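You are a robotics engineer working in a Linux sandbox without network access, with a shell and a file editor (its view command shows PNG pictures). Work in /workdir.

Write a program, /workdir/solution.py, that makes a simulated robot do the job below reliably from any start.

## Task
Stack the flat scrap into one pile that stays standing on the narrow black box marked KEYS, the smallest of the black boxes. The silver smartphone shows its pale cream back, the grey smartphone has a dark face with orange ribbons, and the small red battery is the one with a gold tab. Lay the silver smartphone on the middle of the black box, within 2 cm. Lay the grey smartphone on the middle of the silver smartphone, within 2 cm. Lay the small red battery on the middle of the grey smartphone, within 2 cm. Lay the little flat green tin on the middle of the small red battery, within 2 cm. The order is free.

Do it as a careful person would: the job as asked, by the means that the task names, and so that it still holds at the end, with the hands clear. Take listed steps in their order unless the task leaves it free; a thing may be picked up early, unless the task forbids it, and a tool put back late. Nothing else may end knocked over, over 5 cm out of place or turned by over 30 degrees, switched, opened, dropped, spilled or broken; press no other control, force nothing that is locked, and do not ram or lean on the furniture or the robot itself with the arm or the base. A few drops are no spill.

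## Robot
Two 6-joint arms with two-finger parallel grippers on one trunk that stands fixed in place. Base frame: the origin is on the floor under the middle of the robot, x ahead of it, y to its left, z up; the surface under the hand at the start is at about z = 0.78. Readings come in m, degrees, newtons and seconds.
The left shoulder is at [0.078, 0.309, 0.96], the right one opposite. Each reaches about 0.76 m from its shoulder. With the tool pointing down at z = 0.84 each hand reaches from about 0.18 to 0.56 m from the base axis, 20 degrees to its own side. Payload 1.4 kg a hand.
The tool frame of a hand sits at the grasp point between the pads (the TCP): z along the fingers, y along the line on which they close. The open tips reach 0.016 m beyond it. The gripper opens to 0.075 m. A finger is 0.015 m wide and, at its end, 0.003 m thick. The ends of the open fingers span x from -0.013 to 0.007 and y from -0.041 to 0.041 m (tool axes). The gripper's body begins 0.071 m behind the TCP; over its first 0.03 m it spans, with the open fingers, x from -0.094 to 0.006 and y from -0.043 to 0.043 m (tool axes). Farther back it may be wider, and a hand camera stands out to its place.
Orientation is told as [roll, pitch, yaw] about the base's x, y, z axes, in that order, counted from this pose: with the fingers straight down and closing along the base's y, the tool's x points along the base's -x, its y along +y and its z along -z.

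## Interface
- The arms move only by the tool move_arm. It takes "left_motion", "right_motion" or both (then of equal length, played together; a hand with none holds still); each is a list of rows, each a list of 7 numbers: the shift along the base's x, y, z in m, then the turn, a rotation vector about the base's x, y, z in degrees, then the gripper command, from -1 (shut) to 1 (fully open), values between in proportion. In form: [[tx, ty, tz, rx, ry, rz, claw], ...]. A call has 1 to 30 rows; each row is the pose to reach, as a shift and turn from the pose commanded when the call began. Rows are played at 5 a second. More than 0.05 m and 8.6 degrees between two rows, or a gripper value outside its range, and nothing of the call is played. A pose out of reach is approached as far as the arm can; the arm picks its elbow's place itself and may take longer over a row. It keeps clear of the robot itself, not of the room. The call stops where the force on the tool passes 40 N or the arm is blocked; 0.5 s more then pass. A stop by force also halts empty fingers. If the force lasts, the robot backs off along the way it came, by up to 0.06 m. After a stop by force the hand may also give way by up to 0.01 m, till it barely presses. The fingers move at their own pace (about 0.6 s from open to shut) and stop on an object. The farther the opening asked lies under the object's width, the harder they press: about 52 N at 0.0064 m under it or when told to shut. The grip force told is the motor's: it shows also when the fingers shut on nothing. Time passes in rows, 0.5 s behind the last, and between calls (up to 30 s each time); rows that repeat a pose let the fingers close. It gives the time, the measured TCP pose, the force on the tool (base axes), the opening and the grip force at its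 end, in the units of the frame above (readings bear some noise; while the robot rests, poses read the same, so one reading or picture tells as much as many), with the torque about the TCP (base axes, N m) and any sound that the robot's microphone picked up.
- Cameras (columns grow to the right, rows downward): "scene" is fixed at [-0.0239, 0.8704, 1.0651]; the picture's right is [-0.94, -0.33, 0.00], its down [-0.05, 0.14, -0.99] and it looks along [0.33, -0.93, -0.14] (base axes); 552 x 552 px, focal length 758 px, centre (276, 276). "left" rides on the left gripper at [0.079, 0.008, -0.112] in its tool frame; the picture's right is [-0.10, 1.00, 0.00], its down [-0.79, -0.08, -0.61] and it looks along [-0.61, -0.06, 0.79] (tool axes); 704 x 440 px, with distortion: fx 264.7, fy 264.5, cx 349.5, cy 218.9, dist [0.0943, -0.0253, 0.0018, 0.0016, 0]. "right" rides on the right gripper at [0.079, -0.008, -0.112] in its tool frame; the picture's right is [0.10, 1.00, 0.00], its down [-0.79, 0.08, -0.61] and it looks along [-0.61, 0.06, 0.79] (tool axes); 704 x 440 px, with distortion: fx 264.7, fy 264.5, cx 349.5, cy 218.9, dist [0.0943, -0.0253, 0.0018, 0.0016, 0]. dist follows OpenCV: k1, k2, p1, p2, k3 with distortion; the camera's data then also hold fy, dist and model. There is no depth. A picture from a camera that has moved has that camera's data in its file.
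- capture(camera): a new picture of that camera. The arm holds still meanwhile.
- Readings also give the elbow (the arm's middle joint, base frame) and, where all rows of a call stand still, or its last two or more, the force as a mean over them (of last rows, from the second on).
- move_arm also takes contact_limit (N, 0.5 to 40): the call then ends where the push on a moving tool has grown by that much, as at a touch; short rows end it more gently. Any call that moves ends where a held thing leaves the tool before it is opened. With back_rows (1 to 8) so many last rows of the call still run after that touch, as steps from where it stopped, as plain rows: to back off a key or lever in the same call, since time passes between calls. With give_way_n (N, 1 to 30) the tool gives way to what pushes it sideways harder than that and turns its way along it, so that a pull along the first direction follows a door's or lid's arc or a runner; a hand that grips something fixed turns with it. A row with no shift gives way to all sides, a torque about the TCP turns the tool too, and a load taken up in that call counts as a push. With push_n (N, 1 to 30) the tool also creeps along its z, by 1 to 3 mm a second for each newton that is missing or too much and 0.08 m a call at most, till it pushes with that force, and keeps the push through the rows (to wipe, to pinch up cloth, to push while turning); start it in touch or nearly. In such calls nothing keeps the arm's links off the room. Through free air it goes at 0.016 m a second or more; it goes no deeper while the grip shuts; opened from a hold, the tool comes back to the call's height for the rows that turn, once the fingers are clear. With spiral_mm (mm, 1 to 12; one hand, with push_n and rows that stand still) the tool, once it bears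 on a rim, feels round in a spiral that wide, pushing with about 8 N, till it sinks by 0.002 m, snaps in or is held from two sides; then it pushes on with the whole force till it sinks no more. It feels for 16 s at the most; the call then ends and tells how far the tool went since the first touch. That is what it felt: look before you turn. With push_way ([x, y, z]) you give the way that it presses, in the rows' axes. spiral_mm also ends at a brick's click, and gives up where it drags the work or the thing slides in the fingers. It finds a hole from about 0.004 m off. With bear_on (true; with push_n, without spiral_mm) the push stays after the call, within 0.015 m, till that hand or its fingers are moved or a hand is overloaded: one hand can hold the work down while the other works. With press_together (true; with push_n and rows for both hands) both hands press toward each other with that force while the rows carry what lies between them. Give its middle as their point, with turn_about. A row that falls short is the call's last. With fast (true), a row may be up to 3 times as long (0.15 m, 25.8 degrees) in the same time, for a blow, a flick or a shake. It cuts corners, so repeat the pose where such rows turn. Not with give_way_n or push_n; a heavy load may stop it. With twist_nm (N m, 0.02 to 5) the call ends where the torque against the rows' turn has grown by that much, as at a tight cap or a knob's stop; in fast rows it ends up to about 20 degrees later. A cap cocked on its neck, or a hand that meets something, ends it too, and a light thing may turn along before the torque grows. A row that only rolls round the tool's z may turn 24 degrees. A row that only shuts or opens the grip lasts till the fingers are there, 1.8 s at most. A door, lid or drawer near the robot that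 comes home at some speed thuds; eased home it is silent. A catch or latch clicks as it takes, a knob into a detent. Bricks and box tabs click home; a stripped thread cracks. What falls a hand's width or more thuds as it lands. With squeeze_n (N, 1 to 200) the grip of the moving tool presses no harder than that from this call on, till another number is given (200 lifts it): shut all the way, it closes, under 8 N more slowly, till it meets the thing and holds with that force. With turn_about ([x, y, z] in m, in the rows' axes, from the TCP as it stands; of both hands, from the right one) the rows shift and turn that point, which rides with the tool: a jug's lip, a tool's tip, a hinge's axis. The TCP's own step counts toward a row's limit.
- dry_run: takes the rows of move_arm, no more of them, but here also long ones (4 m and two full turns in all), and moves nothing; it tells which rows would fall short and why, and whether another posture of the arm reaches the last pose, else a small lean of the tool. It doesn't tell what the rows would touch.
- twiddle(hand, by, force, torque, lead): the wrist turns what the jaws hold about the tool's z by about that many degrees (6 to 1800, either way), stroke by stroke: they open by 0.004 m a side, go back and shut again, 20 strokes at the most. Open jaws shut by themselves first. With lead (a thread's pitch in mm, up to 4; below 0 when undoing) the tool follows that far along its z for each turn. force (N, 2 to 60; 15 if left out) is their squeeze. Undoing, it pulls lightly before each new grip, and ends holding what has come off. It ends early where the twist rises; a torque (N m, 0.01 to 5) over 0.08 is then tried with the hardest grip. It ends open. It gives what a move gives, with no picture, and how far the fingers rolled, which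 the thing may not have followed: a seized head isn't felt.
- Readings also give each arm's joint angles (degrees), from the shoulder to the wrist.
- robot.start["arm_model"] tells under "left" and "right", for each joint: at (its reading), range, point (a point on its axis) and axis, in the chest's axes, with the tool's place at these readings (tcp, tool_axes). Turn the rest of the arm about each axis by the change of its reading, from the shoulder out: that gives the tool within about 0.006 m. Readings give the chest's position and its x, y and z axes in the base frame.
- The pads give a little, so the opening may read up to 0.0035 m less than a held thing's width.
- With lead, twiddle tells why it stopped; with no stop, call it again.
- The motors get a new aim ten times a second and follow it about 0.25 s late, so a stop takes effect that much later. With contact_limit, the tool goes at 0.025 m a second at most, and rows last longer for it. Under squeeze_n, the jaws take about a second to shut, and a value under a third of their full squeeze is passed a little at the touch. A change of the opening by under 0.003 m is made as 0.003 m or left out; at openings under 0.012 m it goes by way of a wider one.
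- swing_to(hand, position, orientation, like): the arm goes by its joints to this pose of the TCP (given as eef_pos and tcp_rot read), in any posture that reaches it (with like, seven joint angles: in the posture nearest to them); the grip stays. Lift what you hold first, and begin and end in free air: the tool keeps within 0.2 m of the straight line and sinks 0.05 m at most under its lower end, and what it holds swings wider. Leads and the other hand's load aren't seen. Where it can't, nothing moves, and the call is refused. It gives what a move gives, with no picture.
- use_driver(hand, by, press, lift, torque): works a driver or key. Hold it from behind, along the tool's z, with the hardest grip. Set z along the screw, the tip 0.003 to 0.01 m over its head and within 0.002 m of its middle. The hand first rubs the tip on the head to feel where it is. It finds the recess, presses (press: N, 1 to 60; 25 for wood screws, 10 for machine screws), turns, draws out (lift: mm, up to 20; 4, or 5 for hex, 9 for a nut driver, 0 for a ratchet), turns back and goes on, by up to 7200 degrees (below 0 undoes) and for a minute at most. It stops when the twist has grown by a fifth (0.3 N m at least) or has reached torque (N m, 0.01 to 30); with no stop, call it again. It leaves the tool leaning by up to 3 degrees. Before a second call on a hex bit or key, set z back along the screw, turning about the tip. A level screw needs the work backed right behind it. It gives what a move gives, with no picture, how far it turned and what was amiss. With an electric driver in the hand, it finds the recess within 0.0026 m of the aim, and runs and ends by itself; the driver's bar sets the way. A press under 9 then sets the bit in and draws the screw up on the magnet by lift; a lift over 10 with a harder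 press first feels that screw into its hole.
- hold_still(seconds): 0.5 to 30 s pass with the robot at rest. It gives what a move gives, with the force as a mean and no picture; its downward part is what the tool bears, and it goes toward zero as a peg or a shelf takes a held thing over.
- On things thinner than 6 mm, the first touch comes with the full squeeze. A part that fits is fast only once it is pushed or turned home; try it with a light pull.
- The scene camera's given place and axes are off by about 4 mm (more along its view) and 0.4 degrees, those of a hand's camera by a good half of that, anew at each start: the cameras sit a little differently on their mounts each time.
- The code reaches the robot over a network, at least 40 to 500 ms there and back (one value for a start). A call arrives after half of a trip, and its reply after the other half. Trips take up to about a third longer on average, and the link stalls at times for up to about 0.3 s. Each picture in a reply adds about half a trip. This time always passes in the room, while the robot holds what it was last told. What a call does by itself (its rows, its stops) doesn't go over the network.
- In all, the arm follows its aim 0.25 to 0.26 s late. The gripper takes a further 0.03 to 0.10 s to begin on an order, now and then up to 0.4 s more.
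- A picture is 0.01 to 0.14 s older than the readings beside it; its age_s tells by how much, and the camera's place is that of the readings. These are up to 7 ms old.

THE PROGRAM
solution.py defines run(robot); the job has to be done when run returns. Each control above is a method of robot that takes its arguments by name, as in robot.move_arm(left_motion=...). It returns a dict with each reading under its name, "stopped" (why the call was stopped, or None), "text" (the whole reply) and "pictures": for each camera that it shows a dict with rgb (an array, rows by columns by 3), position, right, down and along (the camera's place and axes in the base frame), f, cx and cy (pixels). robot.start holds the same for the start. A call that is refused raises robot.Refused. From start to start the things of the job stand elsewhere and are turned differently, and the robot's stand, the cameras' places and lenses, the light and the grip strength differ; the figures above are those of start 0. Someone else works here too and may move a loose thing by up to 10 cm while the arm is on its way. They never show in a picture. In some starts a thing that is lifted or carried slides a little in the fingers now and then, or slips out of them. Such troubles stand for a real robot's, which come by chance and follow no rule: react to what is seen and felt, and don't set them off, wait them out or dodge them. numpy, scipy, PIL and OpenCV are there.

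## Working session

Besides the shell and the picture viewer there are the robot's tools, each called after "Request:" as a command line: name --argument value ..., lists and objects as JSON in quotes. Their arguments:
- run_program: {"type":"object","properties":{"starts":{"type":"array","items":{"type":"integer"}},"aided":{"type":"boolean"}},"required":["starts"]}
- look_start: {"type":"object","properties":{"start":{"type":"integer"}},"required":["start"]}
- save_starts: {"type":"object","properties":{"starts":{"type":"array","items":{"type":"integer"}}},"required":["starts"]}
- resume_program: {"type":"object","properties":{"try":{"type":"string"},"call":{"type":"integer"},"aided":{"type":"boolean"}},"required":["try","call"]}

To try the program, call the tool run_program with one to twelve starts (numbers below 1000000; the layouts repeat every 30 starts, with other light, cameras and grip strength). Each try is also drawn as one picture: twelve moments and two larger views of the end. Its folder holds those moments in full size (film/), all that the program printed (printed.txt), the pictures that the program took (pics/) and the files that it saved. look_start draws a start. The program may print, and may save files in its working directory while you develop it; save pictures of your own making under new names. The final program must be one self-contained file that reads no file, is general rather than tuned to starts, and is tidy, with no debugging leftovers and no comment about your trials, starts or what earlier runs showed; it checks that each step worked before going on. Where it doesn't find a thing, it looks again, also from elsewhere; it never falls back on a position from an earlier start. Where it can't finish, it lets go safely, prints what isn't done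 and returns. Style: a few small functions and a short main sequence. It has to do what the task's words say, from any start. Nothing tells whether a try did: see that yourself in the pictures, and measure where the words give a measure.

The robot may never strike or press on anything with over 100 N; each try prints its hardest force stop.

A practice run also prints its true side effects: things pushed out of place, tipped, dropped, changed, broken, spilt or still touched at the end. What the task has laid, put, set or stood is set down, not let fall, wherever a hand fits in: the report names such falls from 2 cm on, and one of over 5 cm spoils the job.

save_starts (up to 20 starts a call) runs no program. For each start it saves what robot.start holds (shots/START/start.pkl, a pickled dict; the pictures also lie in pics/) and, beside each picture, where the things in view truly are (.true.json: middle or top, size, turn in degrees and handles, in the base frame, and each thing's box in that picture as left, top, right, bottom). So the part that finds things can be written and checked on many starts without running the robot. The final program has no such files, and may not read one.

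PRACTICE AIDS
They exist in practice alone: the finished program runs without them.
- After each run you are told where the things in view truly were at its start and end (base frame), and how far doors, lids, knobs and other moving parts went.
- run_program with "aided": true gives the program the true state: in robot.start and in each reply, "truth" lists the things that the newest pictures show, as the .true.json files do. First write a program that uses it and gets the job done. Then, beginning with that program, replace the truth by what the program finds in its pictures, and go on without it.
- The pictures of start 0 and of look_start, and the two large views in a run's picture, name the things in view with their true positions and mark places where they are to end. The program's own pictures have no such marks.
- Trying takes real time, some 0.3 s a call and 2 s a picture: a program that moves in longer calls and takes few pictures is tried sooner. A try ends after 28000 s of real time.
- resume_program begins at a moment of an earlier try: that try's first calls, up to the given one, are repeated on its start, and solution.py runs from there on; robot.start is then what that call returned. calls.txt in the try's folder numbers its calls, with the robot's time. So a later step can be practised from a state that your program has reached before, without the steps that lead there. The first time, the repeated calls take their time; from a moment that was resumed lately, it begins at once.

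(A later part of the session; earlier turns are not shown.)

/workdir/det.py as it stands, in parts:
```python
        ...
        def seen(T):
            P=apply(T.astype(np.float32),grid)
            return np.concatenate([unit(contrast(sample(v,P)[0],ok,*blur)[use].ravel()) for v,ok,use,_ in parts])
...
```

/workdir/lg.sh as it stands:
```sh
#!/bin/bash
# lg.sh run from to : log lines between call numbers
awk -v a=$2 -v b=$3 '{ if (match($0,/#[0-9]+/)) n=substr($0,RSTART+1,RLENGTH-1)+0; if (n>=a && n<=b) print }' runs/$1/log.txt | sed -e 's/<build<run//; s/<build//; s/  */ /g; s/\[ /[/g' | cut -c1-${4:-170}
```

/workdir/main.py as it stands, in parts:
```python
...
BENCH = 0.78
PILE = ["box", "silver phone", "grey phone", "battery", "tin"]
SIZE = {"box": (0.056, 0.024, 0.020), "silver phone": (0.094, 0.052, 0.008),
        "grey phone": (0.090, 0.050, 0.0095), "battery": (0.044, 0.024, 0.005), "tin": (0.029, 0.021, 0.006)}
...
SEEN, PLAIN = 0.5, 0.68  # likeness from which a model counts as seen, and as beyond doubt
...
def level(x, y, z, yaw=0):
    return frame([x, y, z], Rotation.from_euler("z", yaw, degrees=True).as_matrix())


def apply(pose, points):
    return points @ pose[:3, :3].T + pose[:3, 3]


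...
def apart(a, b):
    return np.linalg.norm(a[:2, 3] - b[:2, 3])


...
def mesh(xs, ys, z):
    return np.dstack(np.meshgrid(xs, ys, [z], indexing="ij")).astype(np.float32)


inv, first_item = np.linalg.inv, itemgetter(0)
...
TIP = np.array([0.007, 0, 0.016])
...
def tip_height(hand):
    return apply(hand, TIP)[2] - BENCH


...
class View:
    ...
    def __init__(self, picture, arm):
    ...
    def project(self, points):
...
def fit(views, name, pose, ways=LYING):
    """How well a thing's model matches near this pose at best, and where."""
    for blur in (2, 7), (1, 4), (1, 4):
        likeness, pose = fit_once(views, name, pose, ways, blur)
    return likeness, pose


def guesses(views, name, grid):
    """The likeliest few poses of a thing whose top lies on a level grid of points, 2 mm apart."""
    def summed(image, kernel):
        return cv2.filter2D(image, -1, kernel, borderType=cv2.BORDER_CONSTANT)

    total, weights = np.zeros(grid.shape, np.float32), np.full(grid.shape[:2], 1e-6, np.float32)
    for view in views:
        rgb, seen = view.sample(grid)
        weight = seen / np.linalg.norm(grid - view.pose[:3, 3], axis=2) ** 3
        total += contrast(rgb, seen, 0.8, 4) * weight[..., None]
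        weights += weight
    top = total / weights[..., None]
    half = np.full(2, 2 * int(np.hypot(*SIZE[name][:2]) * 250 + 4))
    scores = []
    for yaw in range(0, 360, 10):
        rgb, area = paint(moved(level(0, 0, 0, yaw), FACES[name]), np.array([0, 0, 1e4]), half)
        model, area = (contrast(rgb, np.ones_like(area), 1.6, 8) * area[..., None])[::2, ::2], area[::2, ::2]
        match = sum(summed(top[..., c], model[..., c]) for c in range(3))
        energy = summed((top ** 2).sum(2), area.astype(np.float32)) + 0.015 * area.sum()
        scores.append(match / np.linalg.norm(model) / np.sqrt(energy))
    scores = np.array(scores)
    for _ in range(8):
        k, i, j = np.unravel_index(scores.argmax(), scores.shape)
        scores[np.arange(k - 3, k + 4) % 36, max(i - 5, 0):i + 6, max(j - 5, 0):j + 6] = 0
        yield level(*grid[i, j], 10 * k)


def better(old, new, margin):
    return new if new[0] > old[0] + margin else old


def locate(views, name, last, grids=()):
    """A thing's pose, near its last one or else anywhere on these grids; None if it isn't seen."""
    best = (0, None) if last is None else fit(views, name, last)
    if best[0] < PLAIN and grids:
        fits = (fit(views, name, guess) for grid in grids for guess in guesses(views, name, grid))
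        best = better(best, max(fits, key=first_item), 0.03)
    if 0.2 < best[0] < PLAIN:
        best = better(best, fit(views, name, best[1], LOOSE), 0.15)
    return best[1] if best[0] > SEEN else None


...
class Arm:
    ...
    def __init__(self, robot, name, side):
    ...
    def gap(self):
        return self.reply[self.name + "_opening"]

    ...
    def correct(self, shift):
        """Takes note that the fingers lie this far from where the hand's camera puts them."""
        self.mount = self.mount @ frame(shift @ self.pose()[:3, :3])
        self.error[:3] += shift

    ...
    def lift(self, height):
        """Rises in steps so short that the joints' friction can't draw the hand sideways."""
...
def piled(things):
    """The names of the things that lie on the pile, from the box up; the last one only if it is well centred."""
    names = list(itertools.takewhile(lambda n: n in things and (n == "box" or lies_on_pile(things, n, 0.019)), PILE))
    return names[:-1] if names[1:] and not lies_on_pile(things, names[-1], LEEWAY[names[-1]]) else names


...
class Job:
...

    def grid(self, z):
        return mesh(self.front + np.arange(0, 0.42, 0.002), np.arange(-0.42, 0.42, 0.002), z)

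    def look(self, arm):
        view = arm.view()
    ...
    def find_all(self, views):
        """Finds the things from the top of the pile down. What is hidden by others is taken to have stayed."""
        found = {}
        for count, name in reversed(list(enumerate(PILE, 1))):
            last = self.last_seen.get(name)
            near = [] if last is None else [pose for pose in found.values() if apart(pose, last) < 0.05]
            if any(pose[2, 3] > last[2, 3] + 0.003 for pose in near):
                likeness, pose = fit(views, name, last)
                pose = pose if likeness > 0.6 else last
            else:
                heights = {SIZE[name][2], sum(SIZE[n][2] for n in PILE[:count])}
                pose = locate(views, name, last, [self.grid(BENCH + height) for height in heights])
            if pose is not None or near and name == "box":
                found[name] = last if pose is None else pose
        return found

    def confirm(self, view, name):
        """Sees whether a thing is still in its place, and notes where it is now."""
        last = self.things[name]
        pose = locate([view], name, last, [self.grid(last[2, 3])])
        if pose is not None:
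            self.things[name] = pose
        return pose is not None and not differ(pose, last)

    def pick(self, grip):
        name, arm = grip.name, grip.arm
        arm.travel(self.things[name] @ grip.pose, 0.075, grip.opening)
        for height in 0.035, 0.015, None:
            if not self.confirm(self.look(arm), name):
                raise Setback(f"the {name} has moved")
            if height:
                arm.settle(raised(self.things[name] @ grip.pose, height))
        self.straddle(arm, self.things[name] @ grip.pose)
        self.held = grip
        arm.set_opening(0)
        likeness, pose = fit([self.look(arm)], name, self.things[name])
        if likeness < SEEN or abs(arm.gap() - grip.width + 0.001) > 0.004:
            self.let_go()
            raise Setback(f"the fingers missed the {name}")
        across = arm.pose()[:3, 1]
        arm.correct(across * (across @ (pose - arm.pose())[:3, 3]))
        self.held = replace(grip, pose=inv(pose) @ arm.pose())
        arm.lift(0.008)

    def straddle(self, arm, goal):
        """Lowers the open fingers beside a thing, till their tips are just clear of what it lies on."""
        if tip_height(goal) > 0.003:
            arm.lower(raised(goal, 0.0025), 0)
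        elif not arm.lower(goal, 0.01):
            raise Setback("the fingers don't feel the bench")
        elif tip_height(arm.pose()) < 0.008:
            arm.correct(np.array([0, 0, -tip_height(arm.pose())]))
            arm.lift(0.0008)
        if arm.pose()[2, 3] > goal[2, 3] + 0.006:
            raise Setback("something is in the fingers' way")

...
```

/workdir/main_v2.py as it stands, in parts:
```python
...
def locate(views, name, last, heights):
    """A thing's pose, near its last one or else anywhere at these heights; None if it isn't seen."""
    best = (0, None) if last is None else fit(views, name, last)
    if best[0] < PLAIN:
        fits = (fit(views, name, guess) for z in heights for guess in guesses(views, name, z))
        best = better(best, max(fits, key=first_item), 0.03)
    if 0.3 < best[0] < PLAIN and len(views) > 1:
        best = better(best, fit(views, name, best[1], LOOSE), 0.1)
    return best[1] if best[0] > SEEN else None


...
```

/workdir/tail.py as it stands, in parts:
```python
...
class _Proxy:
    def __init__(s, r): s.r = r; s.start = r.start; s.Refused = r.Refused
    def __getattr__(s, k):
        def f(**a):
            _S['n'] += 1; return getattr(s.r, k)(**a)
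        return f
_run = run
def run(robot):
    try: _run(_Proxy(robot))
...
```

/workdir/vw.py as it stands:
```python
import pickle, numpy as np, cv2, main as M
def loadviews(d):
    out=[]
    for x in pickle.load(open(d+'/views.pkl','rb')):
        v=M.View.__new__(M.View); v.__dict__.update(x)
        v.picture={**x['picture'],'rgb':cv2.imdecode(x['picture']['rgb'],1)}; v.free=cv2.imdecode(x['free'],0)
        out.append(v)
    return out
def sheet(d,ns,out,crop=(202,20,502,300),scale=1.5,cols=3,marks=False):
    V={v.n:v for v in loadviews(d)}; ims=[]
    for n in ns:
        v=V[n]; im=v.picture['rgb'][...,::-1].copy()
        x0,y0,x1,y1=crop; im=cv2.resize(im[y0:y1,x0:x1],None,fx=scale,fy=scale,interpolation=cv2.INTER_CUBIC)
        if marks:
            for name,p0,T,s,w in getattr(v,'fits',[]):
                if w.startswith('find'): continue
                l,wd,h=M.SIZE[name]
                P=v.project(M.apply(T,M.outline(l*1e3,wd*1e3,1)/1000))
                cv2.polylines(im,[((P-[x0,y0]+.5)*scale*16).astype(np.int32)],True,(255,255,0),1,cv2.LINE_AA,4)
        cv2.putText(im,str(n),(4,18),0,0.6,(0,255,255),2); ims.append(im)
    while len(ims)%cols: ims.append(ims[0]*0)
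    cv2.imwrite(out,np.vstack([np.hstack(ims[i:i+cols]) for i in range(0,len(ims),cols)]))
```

Request:
run_program --starts '[32,36]'

```text
start 32: the program ran to its end; ended at 670 s after 406 calls; force stops 0; side effects: none; picture: runs/012_start32/film.png
truly, at the start (base frame, m): old smartphone middle [0.469, 0.078, 0.784], turned -90.0 degrees; spares box middle [0.422, -0.051, 0.79], turned -42.0 degrees; old smartphone middle [0.42, -0.17, 0.783], turned -90.0 degrees; small scrap battery middle [0.565, 0.13, 0.782], turned -90.0 degrees; solder wick tin middle [0.509, -0.191, 0.783], turned -22.0 degrees; phone display middle [0.42, -0.168, 0.795], turned -93.0 degrees; iron cord middle [0.652, -0.302, 0.786]; SIM adapter middle [0.732, -0.277, 0.781], turned 4.0 degrees; station heat knob middle [0.749, -0.286, 0.807], turned to -120.0 degrees (shut -120.0, open 120.0)
truly, at the end (base frame, m): old smartphone middle [0.424, -0.053, 0.804], turned -42.0 degrees; spares box middle [0.422, -0.051, 0.79], turned -42.0 degrees; old smartphone middle [0.422, -0.054, 0.811], turned 137.0 degrees; small scrap battery middle [0.417, -0.047, 0.82], turned -162.0 degrees; solder wick tin middle [0.418, -0.046, 0.826], turned 18.0 degrees; phone display middle [0.424, -0.056, 0.823], turned 135.0 degrees; iron cord middle [0.652, -0.302, 0.786]; soldering iron middle [0.665, -0.574, 0.811], turned 0.0 degrees
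truly, parts that move: station heat knob turns from -120 (shut) to 120 (open) degrees: -120 at the start, -120 to -120 on the way, -120 at the end; station power switch turns from -10 (shut) to 10 (open) degrees: -10 at the start, -10 to -10 on the way, -10 at the end
#56 Setback: the left arm stopped: stopped in row 5 (left hand): the held thing left the tool; the commanded pose 
#406 The pile stands.

start 36: the program ran to its end; ended at 514 s after 337 calls; force stops 0; side effects: none; picture: runs/012_start36/film.png
truly, at the start (base frame, m): old smartphone middle [0.339, 0.236, 0.784], turned -90.0 degrees; spares box middle [0.405, -0.077, 0.79], turned 7.0 degrees; old smartphone middle [0.32, -0.12, 0.783], turned -90.0 degrees; small scrap battery middle [0.321, 0.153, 0.782], turned -90.0 degrees; solder wick tin middle [0.479, -0.106, 0.783], turned 10.0 degrees; phone display middle [0.32, -0.118, 0.795], turned -93.0 degrees; charging socket middle [0.545, 0.276, 0.781], turned -40.0 degrees; USB cable plug middle [0.618, 0.278, 0.898], turned -92.0 degrees; charging socket middle [0.555, 0.095, 0.781], turned -80.0 degrees; USB cable plug middle [0.639, 0.28, 0.863], turned -100.0 degrees; USB cable middle [0.62, 0.282, 1.118]; flux syringe middle [0.628, 0.292, 0.789], turned -155.0 degrees; USB cable plug middle [0.66, 0.268, 0.859], turned -90.0 degrees; USB cable middle [0.639, 0.288, 1.101]; masking tape roll middle [0.618, 0.399, 0.928], turned 0.0 degrees; card reader middle [0.601, 0.368, 0.784], turned -178.0 degrees
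truly, at the end (base frame, m): old smartphone middle [0.407, -0.076, 0.804], turned -157.0 degrees; spares box middle [0.406, -0.077, 0.79], turned 7.0 degrees; old smartphone middle [0.404, -0.076, 0.811], turned -158.0 degrees; small scrap battery middle [0.394, -0.079, 0.82], turned -95.0 degrees; solder wick tin middle [0.396, -0.08, 0.826], turned 87.0 degrees; soldering iron middle [0.565, -0.524, 0.811], turned 0.0 degrees; iron rest middle [0.565, -0.515, 0.8], turned -90.0 degrees; iron cord middle [0.552, -0.252, 0.786]; card reader middle [0.601, 0.368, 0.784], turned -178.0 degrees; speaker board middle [0.525, -0.65, 0.781], turned -90.0 degrees; phone display middle [0.407, -0.075, 0.823], turned -158.0 degrees; USB cable plug middle [0.639, 0.28, 0.863], turned -100.0 degrees; flux syringe middle [0.628, 0.292, 0.789], turned -155.0 degrees; USB cable middle [0.662, 0.284, 1.096]; USB cable plug middle [0.66, 0.268, 0.859], turned -90.0 degrees; USB cable plug middle [0.681, 0.324, 0.848], turned -92.0 degrees
truly, parts that move: station heat knob turns from -120 (shut) to 120 (open) degrees: -120 at the start, -120 to -120 on the way, -120 at the end; station power switch turns from -10 (shut) to 10 (open) degrees: -10 at the start, -10 to -10 on the way, -10 at the end
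#337 The pile stands.
```

```bash
cd /workdir && grep -E "FOUND|PLAN|!!!|SURVEY" runs/012_start32/log.txt | sed -e 's/  */ /g' | cut -c1-200; ./lg.sh 012_start32 50 60 260;  grep -E "PLAN|!!!|CPU" runs/012_start36/log.txt | sed -e 's/  */ /g' | cut -c1-200
```

```text
SURVEY 6351 front 0.342
FOUND box [425.2 -51.7 800. -41.9 0. 0. ]
FOUND silver phone [469.6 77.7 788. -89. 0. 0. ]
FOUND grey phone [ 425.6 -171.7 789.5 -89.1 0. 0. ]
FOUND battery [565.5 131. 785. -90.5 0. 0. ]
FOUND tin [ 514.4 -190.6 786. -21.2 0. 0. ]
PLAN silver phone left [ 0. -20. 0.] open 0.074 strain [-0.6 -1.3 -5.2 -2.2] [-0.2 -1.6 -5.6 -6.1] to [425.2 -51.7 808. -41.9 0. 0. ] cpu 0.1
!!! Setback: the left arm stopped: stopped in row 5 (left hand): the held thing left the tool; the commanded pose is now the measured one.
SURVEY 26014 front 0.34
FOUND box [425.1 -51.7 800. -41.9 0. 0. ]
FOUND silver phone [470.6 76.8 788. -93.2 0. 0. ]
FOUND grey phone [ 425.6 -171.7 789.5 -89.2 0. 0. ]
FOUND battery [565.5 130.9 785. -90.5 0. 0. ]
FOUND tin [ 514.4 -190.6 786. -21.1 0. 0. ]
PLAN silver phone left [ 0. -10. 0.] open 0.074 strain [-0.1 -0.8 -5.7 -2.1] [ 0.7 -0.4 -6.5 -6.1] to [425.1 -51.7 808. -41.9 0. 0. ] cpu 0.1
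PLAN grey phone right [180. 0. 0.] open 0.072 strain [-1. -0.8 -4.7 -2. ] [ 0. -0.1 -5.8 -1.6] to [426.7 -52.6 817.5 138.3 0. 0. ] cpu 0.1
PLAN battery left [ 90. -20. 0.] open 0.066 strain [ 0.3 -1.3 -6.1 -5. ] [-0.2 -1.3 -5.6 -4.5] to [ 417.9 -44.5 822.5 -161.8 0. 0. ] cpu 0.1
PLAN tin right [ 90. -10. 0.] open 0.051 strain [ 0.2 -0.5 -6. -2.8] [-0.2 -0.3 -5.6 -1.6] to [419.6 -47.9 828.5 18.5 0. 0. ] cpu 0.1
SURVEY 20975 front 0.342
FOUND box [425.3 -51.5 800. -41.8 0. 0. ]
FOUND silver phone [426.5 -53.1 808. -41.5 0. 0. ]
FOUND grey phone [424.3 -53.9 817.5 138.5 0. 0. ]
FOUND battery [ 419.5 -47.6 822.5 -161.1 0. 0. ]
FOUND tin [421.5 -47. 828.5 18.9 0. 0. ]
!!! The pile stands.
LOOK #50 specks 597 change[-0.4 -0.3 -0.4 -0. 0.1 -0.1] err[3.9 6.8 -4.2 2.3 1. -0.6] tipz 1.0
 FIT pick silver phone s=0.73 own[-0.2 -1.4 0. 0. 0. -0.7] at[468.8 78.8 788. -90.2 0. 0. ]
CORRECT left [-0.6 -0. 0. ] -> [-1.2 -7.3 140.2]
 #51 t116.3 l lift<pick n2 ask[0. 0. 4.] got[0. 0.1 0.2] rot[0. 0. 0.] z1.2 F[-0.9, -1.1, -1.5] o0.0512 g53.9
 #52 t117.6 l lift<pick n2 ask[0. -0.1 4. ] got[-0.5 0.1 0.7] rot[0. 0.1 0.1] z1.9 F[1.2, -1.0, -2.0] o0.0512 g54.0
 #53 t118.8 l lift<pick n2 ask[0.5 -0.2 4. ] got[-2.6 1.7 0.6] rot[0.4 0.9 0.1] z2.5 F[-0.9, -0.3, -4.1] o0.0512 g54.0
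 #54 t120.0 l lift<pick n2 ask[3.1 -1.9 4. ] got[1.8 -0.8 2.2] rot[0.2 0.5 0. ] z4.7 F[1.2, -1.5, -2.7] o0.0512 g53.5
 #55 t121.3 l lift<pick n2 ask[1.3 -1.1 4. ] got[2.2 -1.4 4.8] rot[-0.1 -0.2 -0. ] z9.5 F[1.4, -0.8, -2.5] o0.0512 g53.9
 #56 t123.5 l move<travel<carry n5 ask[0. 0. 34.5] got[3.5 -1.9 38.4] rot[-0.4 -0.6 -0. ] z47.9 F[-1.3, -0.1, -0.8] o0.0 g30.9 clock: 123.5
left_eef_pos: [0.4699, 0.0736, 0.8495]
left_tcp_rot: [1.7, -23.0, -89.9]
left_wrist_force: [-1.3, -0.1, -0.8]
left_ft_torque: [-0.01, -0.03, -0.01]
left_opening: 0.0
left_gripper_force: 30.9
left_joint angles: [26.5, 41.1, 0.0, 78.0, 48.5, 70.4, -60.9]
left_elbow: [0.233, 0.2139, 1.1591]
right_eef_pos: [0.2765, -0.4199, 0.9802]
right_tcp_rot: [-0.3, 0.3, -0.2]
right_wrist_force: [0.5,
!!! Setback: the left arm stopped: stopped in row 5 (left hand): the held thing left the tool; the commanded pose is now the measured one.
 #58 t127.1 l move<travel<park n7 ask[0. 0. 52.1] got[-1.3 0.9 41.6] rot[0.4 0.9 0. ] z89.5 F[0.1, 0.4, -2.6] o0.004 g0.0
 #59 t128.6 l move<travel<park n3 ask[1.3 -0.9 10.5] got[0.9 -0.6 11.4] rot[0. 0.3 -0. ] z100.9 F[-0.9, -0.1, -2.8] o0.004 g0.1
 #60 t134.6 l move<travel<park n26 ask[-192.8 339.3 81.7] got[-192.9 335.2 90.3] rot[4.4 -2. -1.1] z192.4 F[-1.7, -1.7, -1.6] o0.004 g0.0
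PLAN silver phone left [0. 0. 0.] open 0.074 strain [-2.8 -1.4 -2.9 -1.5] [ 0.7 0.3 -6.5 0.8] to [ 404.1 -74.2 808. -159.3 0. 0. ] cpu 0.2
PLAN grey phone right [180. -30. 0.] open 0.072 strain [-3.8 -2.8 -1.8 -2.6] [-2.6 -3. -3. -5.3] to [ 405.3 -72.9 817.5 -158.3 0. 0. ] cpu 0.1
PLAN battery left [ 90. -20. 0.] open 0.066 strain [-3.4 -2.4 -2.2 -4.5] [ 0.4 -0.6 -6.2 -3.5] to [393.1 -75. 822.5 -96.9 0. 0. ] cpu 0.1
PLAN tin right [90. 0. 0.] open 0.051 strain [-0.5 -0.8 -5.3 0.5] [-0.5 -0.5 -5.3 -3.8] to [393.7 -75.9 828.5 -96.6 0. 0. ] cpu 0.2
!!! The pile stands.
CPU 69.368473628 calls 337 pictures 44
```

```bash
cd /workdir && sed -n 170,205p runs/011_start32/calls.txt | cut -c1-120; ls runs/011_start32/pics | head; ls runs/011_start32/pics | wc -l
```

```text
170 281.0 s move_arm
171 282.4 s hold_still
172 282.8 s capture
173 285.7 s move_arm
174 287.0 s move_arm
175 287.4 s capture
176 291.3 s move_arm
177 292.8 s move_arm
178 298.2 s move_arm
179 299.5 s hold_still
180 304.5 s move_arm
181 305.8 s hold_still
182 306.1 s capture
183 309.5 s move_arm
184 310.8 s hold_still
185 311.2 s capture
186 314.7 s move_arm
187 316.0 s hold_still
188 316.4 s capture
189 319.8 s move_arm
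190 321.1 s hold_still
191 326.2 s move_arm
192 327.6 s hold_still
193 327.9 s capture
194 331.5 s move_arm
195 332.8 s hold_still
196 333.2 s capture
197 336.8 s move_arm
198 338.1 s hold_still
199 338.4 s capture
200 341.8 s move_arm
201 343.1 s hold_still
202 355.5 s move_arm
203 356.8 s hold_still
204 357.2 s capture
205 360.5 s move_arm
000_left.json
000_left.png
000_right.json
000_right.png
000_scene.json
000_scene.png
003_right.json
003_right.png
007_right.json
007_right.png
234
```

```bash
cd /workdir && python - <<'E'
t=open('tail.py').read()
t=t.replace("""    def __init__(s, r): s.r = r; s.start = r.start; s.Refused = r.Refused
""","""    def __init__(s, r):
        s.r = r; s.start = dict(r.start); s.Refused = r.Refused
        if not {'left', 'right'} <= set(s.start.get('pictures') or {}):
            s.start['pictures'] = {c: r.capture(camera=c)['pictures'][c] for c in ('left', 'right')}
""")
t=t.replace("_run = run\n","""_SEED = {}
_init = Job.__init__
def _linit(self, robot):
    _init(self, robot); self.last_seen = {n: level(x / 1e3, y / 1e3, z / 1e3, a) for n, (x, y, z, a) in _SEED.items()}
Job.__init__ = _linit
_run = run
""")
open('tail.py','w').write(t)
E
(cat main.py tail.py; echo '_SEED.update({"box":(425.2,-51.5,800,-41.5),"silver phone":(423.7,-51.7,808,-40.9),"grey phone":(424.9,-51.8,817.5,-41.2)})') > solution.py; ./lg.sh 011_start32 199 203
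```

```text
 #200 t341.8 l move<travel<park n11 ask[-15.7 178.3 3.4] got[-20.5 178.3 4.8] rot[0.1 -0.1 -0.2] z185.4 F[-2.5, -2.7, -1.8] o0.0752 g0.0
SURVEY 22834 front 0.339
 FIT locate<find_all<survey tin s=0.83 own[0. 0.1 0. 0. 0. 0.4] at[514.3 -190.8 786. 159. 0. 0. ]
 FIT locate<find_all<survey battery s=0.05 own[-2.4 -2. 0. 0. 0. 4.4] at[563.4 133.2 785. -85. 0. 0. ]
 guess battery s=0.75 at[627.6 54. 785. -92.6 0. 0. ]
 guess battery s=0.62 at[628.1 53.9 785. 87.8 0. 0. ]
 guess battery s=0.60 at[591.4 27.9 822.5 -91.8 0. 0. ]
 guess battery s=0.56 at[591.9 28.3 822.5 88.4 0. 0. ]
 FIT locate<find_all<survey grey phone s=0.72 own[0.8 0.3 0. 0. 0. -0.2] at[424.9 -51.8 817.5 -41.2 0. 0. ]
 FIT find_all<survey<run silver phone s=0.11 own[-1.9 -0.7 0. 0. 0. -0.2] at[421.9 -51.1 808. -41.1 0. 0. ]
 FIT find_all<survey<run box s=0.07 own[-2.1 -2.4 0. 0. 0. -1.1] at[422.1 -51.9 800. -42.5 0. 0. ]
FOUND box [425.2 -51.5 800. -41.5 0. 0. ]
FOUND silver phone [423.7 -51.7 808. -40.9 0. 0. ]
FOUND grey phone [424.9 -51.8 817.5 -41.2 0. 0. ]
FOUND battery [627.6 54. 785. -92.6 0. 0. ]
FOUND tin [514.3 -190.8 786. 159. 0. 0. ]
!!! Setback: no way to move the battery.
 #202 t355.5 r move<travel<survey n19 ask[-26. 331.3 -10.6] got[-22.9 326.9 -12. ] rot[-0.1 -0.3 0.1] z172.5 F[-1.8, -2.9, -1.2] o0.0752 g0.1
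```

Request:
resume_program --try "011_start32" --call 201

```text
start 32: the program ran to its end; ended at 909 s after 312 calls; force stops 0; side effects: none; picture: runs/013_start32/film.png
truly, at the start (base frame, m): old smartphone middle [0.469, 0.078, 0.784], turned -90.0 degrees; spares box middle [0.422, -0.051, 0.79], turned -42.0 degrees; old smartphone middle [0.42, -0.17, 0.783], turned -90.0 degrees; small scrap battery middle [0.565, 0.13, 0.782], turned -90.0 degrees; solder wick tin middle [0.509, -0.191, 0.783], turned -22.0 degrees; phone display middle [0.42, -0.168, 0.795], turned -93.0 degrees; iron cord middle [0.652, -0.302, 0.786]; SIM adapter middle [0.732, -0.277, 0.781], turned 4.0 degrees; station heat knob middle [0.749, -0.286, 0.807], turned to -120.0 degrees (shut -120.0, open 120.0)
truly, at the end (base frame, m): old smartphone middle [0.422, -0.051, 0.804], turned -42.0 degrees; spares box middle [0.423, -0.051, 0.79], turned -42.0 degrees; old smartphone middle [0.421, -0.051, 0.811], turned -42.0 degrees; small scrap battery middle [0.433, -0.064, 0.82], turned -162.0 degrees; solder wick tin middle [0.435, -0.064, 0.826], turned 18.0 degrees; phone display middle [0.422, -0.052, 0.823], turned -44.0 degrees; iron cord middle [0.652, -0.302, 0.786]; soldering iron middle [0.665, -0.574, 0.811], turned 0.0 degrees
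truly, parts that move: station heat knob turns from -120 (shut) to 120 (open) degrees: -120 at the start, -120 to -120 on the way, -120 at the end; station power switch turns from -10 (shut) to 10 (open) degrees: -10 at the start, -10 to -10 on the way, -10 at the end
#25 Setback: the battery has moved.
#55 Setback: the battery has moved.
#118 Setback: the left arm stopped: stopped in row 6 (left hand): the held thing left the tool; the commanded pose 
#310 The pile stands.
```

```bash
cd /workdir && ./lg.sh 013_start32 22 135 200 | grep -v -E "survey|park" | grep -v -E "^(left|right)_" | cut -c1-185
```

```text
 #23 t402.9 l move<travel<pick n28 ask[301.1 -396.4 -107.5] got[303.7 -397.6 -99.2] rot[-1. -0.5 -1.5] z83.3 F[-3.6, 2.5, 0.2] o0.066 g0.1
LOOK #25 specks 811 change[-5.5 6. -5.7 0.5 0.9 0.5] err[-1.9 9.6 -5. 2.9 1.7 -0.1] tipz 77.4
 FIT locate<confirm<pick battery s=0.17 own[3.3 -3.6 0. 0. 0. -2.2] at[586.8 23.6 822.5 -90.9 0. 0. ]
 FIT locate<confirm<pick battery s=0.51 own[0. 0.5 -1.6 12.3 -1.6 1.8] at[586. 46.2 820.9 90.1 -1.7 12.3]
!!! Setback: the battery has moved.
SURVEY 26503 front 0.339
FOUND box [425.2 -51.5 800. -41.5 0. 0. ]
FOUND silver phone [423.7 -51.7 808. -40.9 0. 0. ]
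FOUND grey phone [425.1 -51.8 817.5 -41.1 0. 0. ]
FOUND battery [591.3 27.4 822.5 -89.3 0. 0. ]
FOUND tin [514.7 -190.5 786. 158.7 0. 0. ]
PLAN battery left [90. -30. 0.] open 0.066 strain [0.9 -1. -6.7 -4.4] [-0.6 -2.1 -5.2 -4.6] to [432. -60.5 822.5 -161.1 0. 0. ] cpu 0.1
 #52 t472.5 l move<travel<pick n28 ask[299. -384.1 -111.2] got[301. -381.9 -104.2] rot[-1.1 -0.2 -2. ] z82.0 F[-8.0, 4.5, -1.2] o0.066 g0.0
 REST 2 [-0.3 -0.7 -0.8 0.1 -0.1 0.2]
LOOK #55 specks 821 change[-5. 4.9 -5.4 0.5 1. 0.4] err[-1.8 9.3 -5.3 2.9 1.7 -0.1] tipz 75.8
 FIT locate<confirm<pick battery s=0.18 own[2.7 -4.1 0. 0. 0. -0.6] at[587.2 24.6 822.5 -89.8 0. 0. ]
 FIT locate<confirm<pick battery s=0.50 own[-0.1 1.4 -0.8 13.1 -1.9 2.2] at[585.2 47. 821.7 90.2 -2.1 13. ]
!!! Setback: the battery has moved.
SURVEY 23686 front 0.341
 guess battery s=0.62 at[587. 22.6 822.5 -91.7 0. 0. ]
 guess battery s=0.59 at[587.5 22.8 822.5 88.5 0. 0. ]
 guess battery s=0.40 at[761.4 -208.9 822.5 -61.2 0. 0. ]
 guess battery s=0.73 at[627.4 54.8 785. -92. 0. 0. ]
FOUND box [425.2 -51.5 800. -41.5 0. 0. ]
FOUND silver phone [423.7 -51.7 808. -40.9 0. 0. ]
FOUND grey phone [425.1 -51.7 817.5 -41. 0. 0. ]
FOUND battery [627.4 54.8 785. -92. 0. 0. ]
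FOUND tin [514.8 -190.6 786. 159.3 0. 0. ]
PLAN battery left [90. -38. 0.] open 0.066 strain [0.5 -2.2 -6.3 -4.9] [-1.2 -2.8 -4.6 -4.7] to [432.1 -60.5 822.5 -161. 0. 0. ] cpu 0.1
 #83 t544.0 l move<travel<pick n28 ask[339.1 -357.8 -113.7] got[342.1 -357.1 -108.8] rot[-0.7 -0.2 -2.2] z80.0 F[-10.1, 5.3, -2.5] o0.066 g0.1
LOOK #85 specks 416 change[-3.6 5.6 -6.7 0.4 1. 0.7] err[-1.8 9.2 -6.3 2.9 1.8 0.1] tipz 73.1
 FIT locate<confirm<pick battery s=0.88 own[0.5 0.1 0. 0. 0. 0.3] at[627.5 54.3 785. -91.7 0. 0. ]
 #86 t548.4 l move<settle<pick n7 ask[0.6 -6.9 -38.2] got[0.9 -5.6 -39.2] rot[0.2 0.3 -0.2] z34.0 F[1.3, -0.7, 1.7] o0.066 g0.1
 #87 t549.6 l move<settle<pick n2 ask[-0.3 -1.3 1. ] got[-0.4 -0.6 0.4] rot[0.1 0.3 0.1] z34.4 F[-2.3, 2.5, 0.9] o0.066 g0.0
LOOK #88 specks 506 change[0.2 0.2 -0.5 0.1 0.1 -0. ] err[-1.6 9.4 -6.8 3. 1.9 0.1] tipz 33.8
 FIT locate<confirm<pick battery s=0.87 own[-0. 0. 0. 0. 0. -0.3] at[627.5 54.3 785. -92. 0. 0. ]
 #89 t552.1 l move<settle<pick n4 ask[-0.1 -0.7 -18.9] got[1.2 -2. -14.4] rot[-0.4 -0.5 0.3] z19.5 F[6.9, -4.0, 0.7] o0.066 g0.0
 #90 t553.3 l move<settle<pick n2 ask[-1.3 1.3 -4.5] got[-3.7 2. -9.5] rot[0.2 0.3 0. ] z9.9 F[-4.6, 2.6, -0.2] o0.066 g0.1
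 #91 t554.5 l move<settle<pick n2 ask[2.4 -0.7 5. ] got[4.4 -1.3 8.4] rot[0.1 -0.2 0.1] z18.4 F[-10.5, 5.4, 0.1] o0.066 g0.1
 #92 t555.8 l move<settle<pick n2 ask[-2. 0.6 -3.4] got[0. -0.6 -1.2] rot[-0. -0.2 0. ] z17.2 F[1.5, 0.3, 1.0] o0.066 g0.0
LOOK #93 specks 531 change[0.1 0. 0.3 0. -0.1 -0. ] err[-1.5 9.4 -6.5 3. 1.8 0.1] tipz 17.5
 FIT locate<confirm<pick battery s=0.87 own[0. 0.1 0. 0. 0. -0.1] at[627.6 54.3 785. -92.1 0. 0. ]
 #94 t557.9 l lower<straddle<pick n2 ask[-1.9 1.1 -6. ] got[-4.8 2.3 -12.1] rot[0.4 0.4 0.1] z5.3 F[2.1, -1.4, 0.6] o0.066 g0.1
 #95 t559.1 l lower<straddle<pick n2 ask[2.9 -1.2 -2.1] got[2.7 -1.4 0.8] rot[-0.3 -0.1 -0.1] z6.2 F[-2.0, 1.7, 1.3] o0.066 g0.0
 #96 t560.3 l lower<straddle<pick n2 ask[0. 0. -2.5] got[0. -0.1 -2.5] rot[0.1 0.1 0.1] z3.7 F[-0.2, 0.5, 0.2] o0.066 g0.1
 #97 t561.5 l lower<straddle<pick n2 ask[0. 0. -2.] got[0.7 -0.5 -0.7] rot[-0.2 -0.3 -0. ] z3.0 F[1.2, -1.5, 1.1] o0.066 g0.1
 #98 t562.8 l lower<straddle<pick n2 ask[0. 0. -2.] got[-0.5 0.2 -1.8] rot[0. 0. 0.] z1.2 F[-0.1, 0.2, 2.4] o0.066 g0.2
 #99 t564.0 l lower<straddle<pick n2 ask[0. 0. -2.] got[-0.2 -0.3 -0.3] rot[0. 0. 0.] z0.9 F[-2.3, 1.3, 2.2] o0.066 g0.1
 #100 t565.2 l lower<straddle<pick n2 ask[0. 0. -2.] got[0.3 0.6 -0.2] rot[0. 0. 0.] z0.7 F[-0.8, 0.5, 3.1] o0.066 g0.0
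 #101 t566.4 l lower<straddle<pick n2 ask[0. 0. -2.] got[0. -0.4 -0.3] rot[0. 0. 0.] z0.4 F[-2.5, 0.4, 2.6] o0.066 g0.1
 #102 t567.6 l lower<straddle<pick n2 ask[0. 0. 6.] got[0.2 0.3 0.5] rot[0. 0. 0.] z0.9 F[-0.5, 1.2, 2.6] o0.066 g0.3
CORRECT left [0. 0. -0.9] -> [-0.1 -6.2 139. ]
 #103 t568.8 l lift<straddle<pick n2 ask[0. 0. 1.2] got[-0.2 -0.3 0. ] rot[0.1 -0. 0.1] z-0.0 F[-2.6, 1.5, 1.5] o0.066 g0.0
 #104 t570.0 l lift<straddle<pick n2 ask[0.2 0.3 1.2] got[0.4 -0.2 0.4] rot[0. -0.1 -0. ] z0.4 F[-5.8, 3.4, -0.1] o0.066 g0.1
 #105 t571.3 l lift<straddle<pick n2 ask[-0.2 0.5 1.2] got[0.1 0.1 0. ] rot[0. -0.1 -0. ] z0.4 F[-5.2, 2.0, 1.1] o0.066 g0.0
 #106 t572.5 l lift<straddle<pick n2 ask[-0.3 0.4 1.2] got[0.1 0.2 0.1] rot[0. -0.1 -0. ] z0.5 F[-3.3, 1.8, 0.5] o0.066 g0.0
 #107 t573.8 l lift<straddle<pick n2 ask[-0.4 0.2 1.2] got[-1.4 0.6 1.9] rot[0.1 0.5 -0.1] z2.4 F[-5.5, 2.6, 0.3] o0.066 g0.0
 #108 t576.0 l set_opening<pick n6 ask[0. 0. 0.] got[0.9 -0.6 1.9] rot[-0.1 -0.2 0. ] z4.3 F[-3.1, 1.2, 0.1] o0.0424 g54.7
LOOK #109 specks 534 change[-0.3 -1.5 -0.2 0. -0. -0.1] err[-1.7 7.9 -7.6 3. 1.8 0. ] tipz 4.1
 FIT pick battery s=0.86 own[3.2 0.7 0. 0. 0. 0.4] at[628.2 51.1 785. -91.7 0. 0. ]
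CORRECT left [-0. -1. 0.] -> [-1.1 -6.1 139. ]
 #110 t578.0 l lift<pick n2 ask[0. 0. 4.] got[0.1 0.2 0.5] rot[0. 0. 0.] z4.6 F[0.1, -0.2, -0.5] o0.0424 g53.9
 #111 t579.2 l lift<pick n2 ask[-0.1 -0.2 4. ] got[-0.7 0.2 -0.3] rot[0.2 0.2 0. ] z4.3 F[-3.1, 2.0, -0.5] o0.0424 g53.4
 #112 t580.6 l lift<pick n2 ask[0.6 -0.4 4. ] got[-1.7 0.9 1.5] rot[0.5 0.8 0.1] z5.8 F[-3.5, 1.9, -0.9] o0.0424 g54.1
 #113 t581.8 l lift<pick n2 ask[2.3 -1.3 4. ] got[2.6 -1.4 1. ] rot[-0.1 0.1 -0.2] z6.8 F[4.1, -2.1, -0.3] o0.0424 g53.9
 #114 t583.1 l lift<pick n2 ask[-0.3 0.1 4. ] got[-2.7 0.3 0.5] rot[0.2 0.5 -0.1] z7.3 F[-5.4, 3.0, -1.9] o0.0424 g53.3
 #115 t584.3 l lift<pick n2 ask[2.4 -0.2 4. ] got[1.4 0.8 2.9] rot[0.1 0.3 -0. ] z10.2 F[-1.4, 0.8, -1.8] o0.0424 g53.9
 #116 t585.5 l lift<pick n2 ask[1. -1. 4.] got[1.2 -1. 3.3] rot[-0. -0.1 -0.1] z13.5 F[3.0, -1.2, -1.7] o0.0424 g54.0
 #117 t588.0 l move<travel<carry n8 ask[0. 0. 58.5] got[1.8 -0.5 58.3] rot[-0.2 -0.4 -0. ] z71.9 F[-0.7, -0.8, -3.2] o0.0424 g54.3
 #118 t590.3 l move<travel<carry n17 ask[-126.7 -105.5 0.2] got[-34.7 -28.9 4.6] rot[-0.3 1.3 50.3] z76.4 F[-1.1, -0.5, 0.1] o0.0 g40.0 clock: 590.3
!!! Setback: the left arm stopped: stopped in row 6 (left hand): the held thing left the tool; the commanded pose is now the measured one.
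```

```bash
cd /workdir && export OMP_NUM_THREADS=1 OPENBLAS_NUM_THREADS=1 && ./lg.sh 013_start32 0 22 200 | grep -E "guess|FIT|FOUND" ; ./lg.sh 013_start32 118 150 200 | grep -E "guess|FIT|FOUND|PLAN"; python - <<'E'
import vw,main as M,numpy as np,cv2
V=vw.loadviews('runs/013_start32')[:6]
ims=[]
for v in V:
    im=v.picture['rgb'][...,::-1].copy(); im[v.free==0]//=2
    p=v.project(np.array([[0.6275,0.0543,0.785]]))[0]; cv2.circle(im,(int(p[0]),int(p[1])),20,(0,255,255),1); ims.append(im)
cv2.imwrite('viz/a.png',np.vstack([np.hstack(ims[:3]),np.hstack(ims[3:])]))
E
```

```text
 guess tin s=0.85 at[514.7 -190.4 786. 158.8 0. 0. ]
 guess tin s=0.85 at[514.7 -190.4 786. -21.3 0. 0. ]
 guess tin s=0.83 at[514.7 -190.4 786. 159.4 0. 0. ]
 guess tin s=0.83 at[514.7 -190.4 786. -20.7 0. 0. ]
 guess battery s=0.83 at[590.4 27. 822.5 -88.7 0. 0. ]
 guess battery s=0.76 at[627.4 54.8 785. -91.9 0. 0. ]
 guess battery s=0.65 at[627.7 54.8 785. 88.4 0. 0. ]
 FIT locate<find_all<survey grey phone s=0.71 own[0.1 0.1 0. 0. 0. 0.1] at[425.1 -51.8 817.5 -41.1 0. 0. ]
 FIT find_all<survey<run silver phone s=0.11 own[-1.8 -0.3 0. 0. 0. -0. ] at[422.2 -50.8 808. -40.9 0. 0. ]
 FIT find_all<survey<run box s=0.08 own[-2.3 -2. 0. 0. 0. -0.3] at[422.2 -51.4 800. -41.8 0. 0. ]
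FOUND box [425.2 -51.5 800. -41.5 0. 0. ]
FOUND silver phone [423.7 -51.7 808. -40.9 0. 0. ]
FOUND grey phone [425.1 -51.8 817.5 -41.1 0. 0. ]
FOUND battery [590.4 27. 822.5 -88.7 0. 0. ]
FOUND tin [514.7 -190.4 786. 158.8 0. 0. ]
 FIT locate<find_all<survey tin s=0.84 own[0.1 0. 0. 0. 0. -0.2] at[514.7 -190.5 786. 159.1 0. 0. ]
 FIT locate<find_all<survey battery s=0.14 own[1.8 -2.5 0. 0. 0. -9.6] at[625.1 52.6 785. -101.7 0. 0. ]
 guess battery s=0.73 at[604.6 14.9 785. -104.7 0. 0. ]
 guess battery s=0.63 at[605.1 14.6 785. 75.5 0. 0. ]
 FIT locate<find_all<survey grey phone s=0.72 own[0.2 -0.2 0. 0. 0. -0.4] at[425.1 -52. 817.5 -41.4 0. 0. ]
 FIT find_all<survey<run silver phone s=0.10 own[-1.3 0. 0. 0. 0. 1.5] at[422.7 -50.8 808. -39.4 0. 0. ]
 FIT find_all<survey<run box s=0.11 own[-1.8 -3.8 0. 0. 0. -2.2] at[421.3 -53.2 800. -43.7 0. 0. ]
FOUND box [425.2 -51.5 800. -41.5 0. 0. ]
FOUND silver phone [423.7 -51.7 808. -40.9 0. 0. ]
FOUND grey phone [425.1 -52. 817.5 -41.4 0. 0. ]
FOUND battery [604.6 14.9 785. -104.7 0. 0. ]
FOUND tin [514.7 -190.5 786. 159.1 0. 0. ]
PLAN battery left [90. -30. 0.] open 0.066 strain [0.9 -1.3 -6.8 -5.4] [-0.6 -2.1 -5.2 -4.6] to [432.1 -60.8 822.5 -161.4 0. 0. ] cpu 0.1
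 FIT locate<confirm<pick battery s=0.89 own[0.1 0. 0. 0. 0. 0.3] at[604.6 14.8 785. -104.5 0. 0. ]
```

View /workdir/viz/a.png

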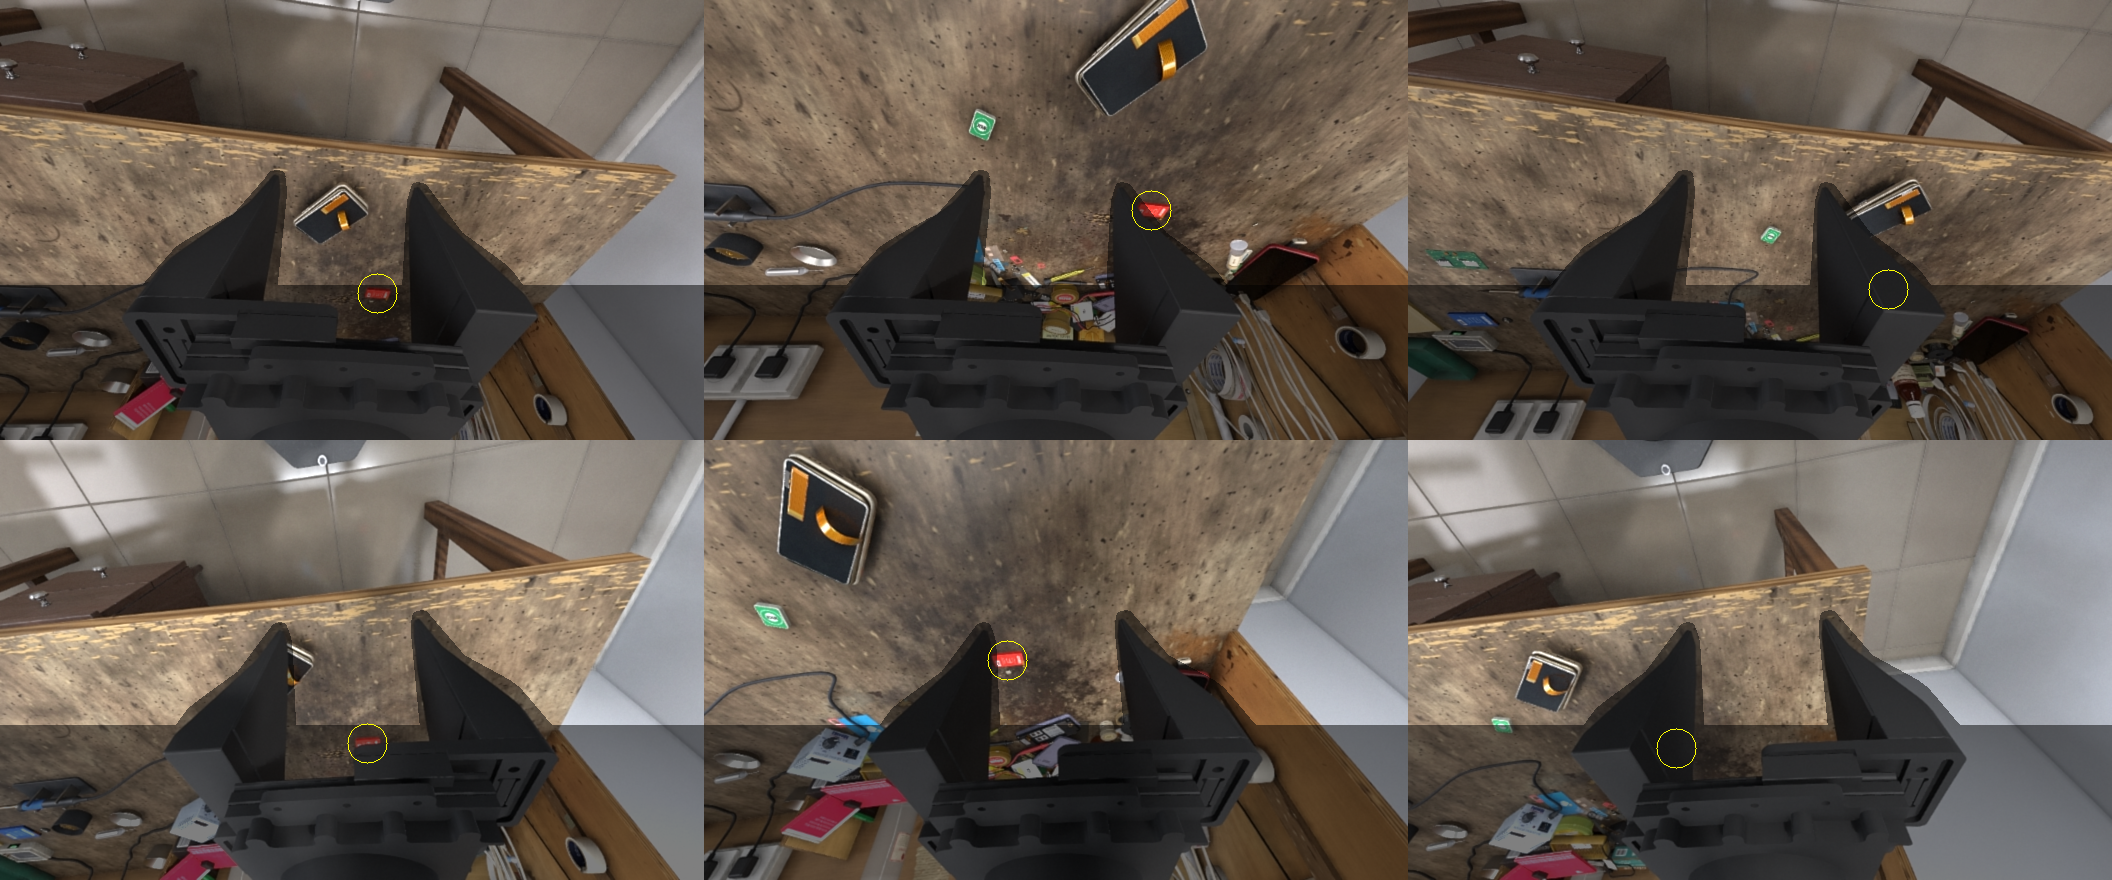

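```bash
cd /workdir && export OMP_NUM_THREADS=1 OPENBLAS_NUM_THREADS=1 && python - <<'E'
s=open('main.py').read()
def rep(a,b,n=1):
    global s
    assert s.count(a)==n,(a,s.count(a)); s=s.replace(a,b)
rep('''def guesses(views, name, grid):
    """The likeliest few poses of a thing whose top lies on a level grid of points, 2 mm apart."""
    def summed(image, kernel):
        return cv2.filter2D(image, -1, kernel, borderType=cv2.BORDER_CONSTANT)

''','''def guesses(views, name, front, z):
    """The likeliest few poses of a thing behind the bench's front edge, with its top at this height."""
    def summed(image, kernel):
        return cv2.filter2D(image, -1, kernel, borderType=cv2.BORDER_CONSTANT)

    grid = mesh(front + np.arange(0, 0.42, 0.002), np.arange(-0.42, 0.42, 0.002), z)
''')
rep('''def locate(views, name, last, grids=()):
    """A thing's pose, near its last one or else anywhere on these grids; None if it isn't seen."""''',
'''def locate(views, name, last, others=()):
    """A thing's pose, near its last one or else near one of the others; None if it isn't seen."""''')
rep('''    if best[0] < PLAIN and grids:
        fits = (fit(views, name, guess) for grid in grids for guess in guesses(views, name, grid))
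        best = better(best, max(fits, key=first_item), 0.03)
''','''    if best[0] < PLAIN:
        best = better(best, max((fit(views, name, pose) for pose in others), key=first_item, default=best), 0.03)
''')
rep('''    def grid(self, z):
        return mesh(self.front + np.arange(0, 0.42, 0.002), np.arange(-0.42, 0.42, 0.002), z)

''','')
rep('''        for count, name in reversed(list(enumerate(PILE, 1))):
''','''        for name in reversed(PILE):
''')
rep('''                heights = {SIZE[name][2], sum(SIZE[n][2] for n in PILE[:count])}
                pose = locate(views, name, last, [self.grid(BENCH + height) for height in heights])
''','''                pose = locate(views, name, last, self.search(views, name))
''')
rep('''    def confirm(self, view, name):''','''    def search(self, views, name):
        """Guesses at a thing's pose: on the bench, or on the pile, which may have been moved with it."""
        yield from guesses(views, name, self.front, BENCH + SIZE[name][2])
        if name != "box" and "box" in self.last_seen:
            z = BENCH + sum(SIZE[n][2] for n in PILE[:PILE.index(name) + 1])
            reach = 0.13 if name in piled(self.last_seen) else 0.05
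            yield from (pose for pose in guesses(views, name, self.front, z) if apart(pose, self.last_seen["box"]) < reach)

    def confirm(self, view, name):''')
rep('locate([view], name, last, [self.grid(last[2, 3])])','locate([view], name, last, guesses([view], name, self.front, last[2, 3]))')
rep('''            arm.correct(np.array([0, 0, -tip_height(arm.pose())]))
            arm.lift(0.0008)
''','''            arm.correct(np.array([0, 0, -tip_height(arm.pose())]))
''')
rep('''        if likeness < SEEN or abs(arm.gap() - grip.width + 0.001) > 0.004:
''','''        shallow = apply(inv(pose) @ arm.pose(), TIP)[2] > -0.35 * SIZE[name][2]
        if likeness < SEEN or shallow or abs(arm.gap() - grip.width + 0.001) > 0.004:
''')
rep('''till their tips are just clear of what it lies on."""''','''till their tips touch the bench or nearly what it lies on."""''')
open('main.py','w').write(s)
E
grep -h -A1 "set_opening<pick" runs/01*/log.txt | grep LOOK | sed 's/.*tipz//' | tr '\n' ' '; echo; grep -h -B1 "set_opening<pick" runs/01*/log.txt | grep -o " z[-0-9.]*" | paste - - | tr '\n' ';'
```

```text
 1.6  2.6  2.7  2.2  2.7  0.6  2.6  2.7  1.6  1.9  1.3  0.6  1.6  0.5  0.9  1.2  0.9  1.6  2.1  1.6  0.7  0.3  0.9  1.4  1.7  0.2  1.0  -0.0  1.3  0.5  0.4  1.9  1.9  1.8  1.7  1.0  0.6  1.0  1.4  1.5  3.3  1.2  2.1  0.4  0.3  0.1  1.9  2.0  0.8  1.3  0.4  1.6  1.9  3.8  1.0  2.9  1.0  2.4  1.8  1.6  1.8  1.7  0.5  4.1  5.4  0.6 
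 z1.4	 z1.2; z1.4	 z2.2; z1.9	 z2.7; z2.4	 z2.3; z2.6	 z2.6; z1.3	 z1.4; z1.4	 z2.7; z2.9	 z2.9; z1.7	 z1.7; z2.3	 z2.3; z1.4	 z1.4; z0.9	 z0.9; z1.5	 z1.6; z0.8	 z1.0; z1.0	 z1.0; z0.9	 z1.0; z0.9	 z1.1; z1.4	 z2.0; z1.9	 z2.1; z1.2	 z2.2; z1.1	 z1.1; z1.0	 z1.0; z0.9	 z1.1; z1.2	 z1.8; z1.9	 z2.1; z0.8	 z1.1; z1.4	 z1.5; z0.9	 z0.9; z0.9	 z1.1; z1.0	 z1.1; z1.0	 z0.7; z0.9	 z1.0; z2.4	 z2.4; z1.9	 z2.1; z1.4	 z1.4; z1.1	 z1.2; z1.0	 z1.1; z1.0	 z1.6; z1.4	 z1.3; z1.3	 z1.1; z3.6	 z3.8; z0.9	 z1.2; z2.6	 z2.6; z1.3	 z1.2; z0.8	 z1.0; z0.8	 z0.7; z1.6	 z2.0; z4.0	 z2.1; z1.0	 z1.4; z1.0	 z1.3; z0.9	 z0.8; z1.3	 z1.7; z2.2	 z2.2; z3.7	 z3.8; z1.1	 z1.4; z3.2	 z3.3; z1.0	 z0.9; z3.0	 z3.3; z1.9	 z1.9; z1.3	 z1.7; z2.1	 z2.0; z1.8	 z1.9; z0.8	 z0.9; z2.4	 z4.3; z3.7	 z3.5; z0.9	 z1.0;
```

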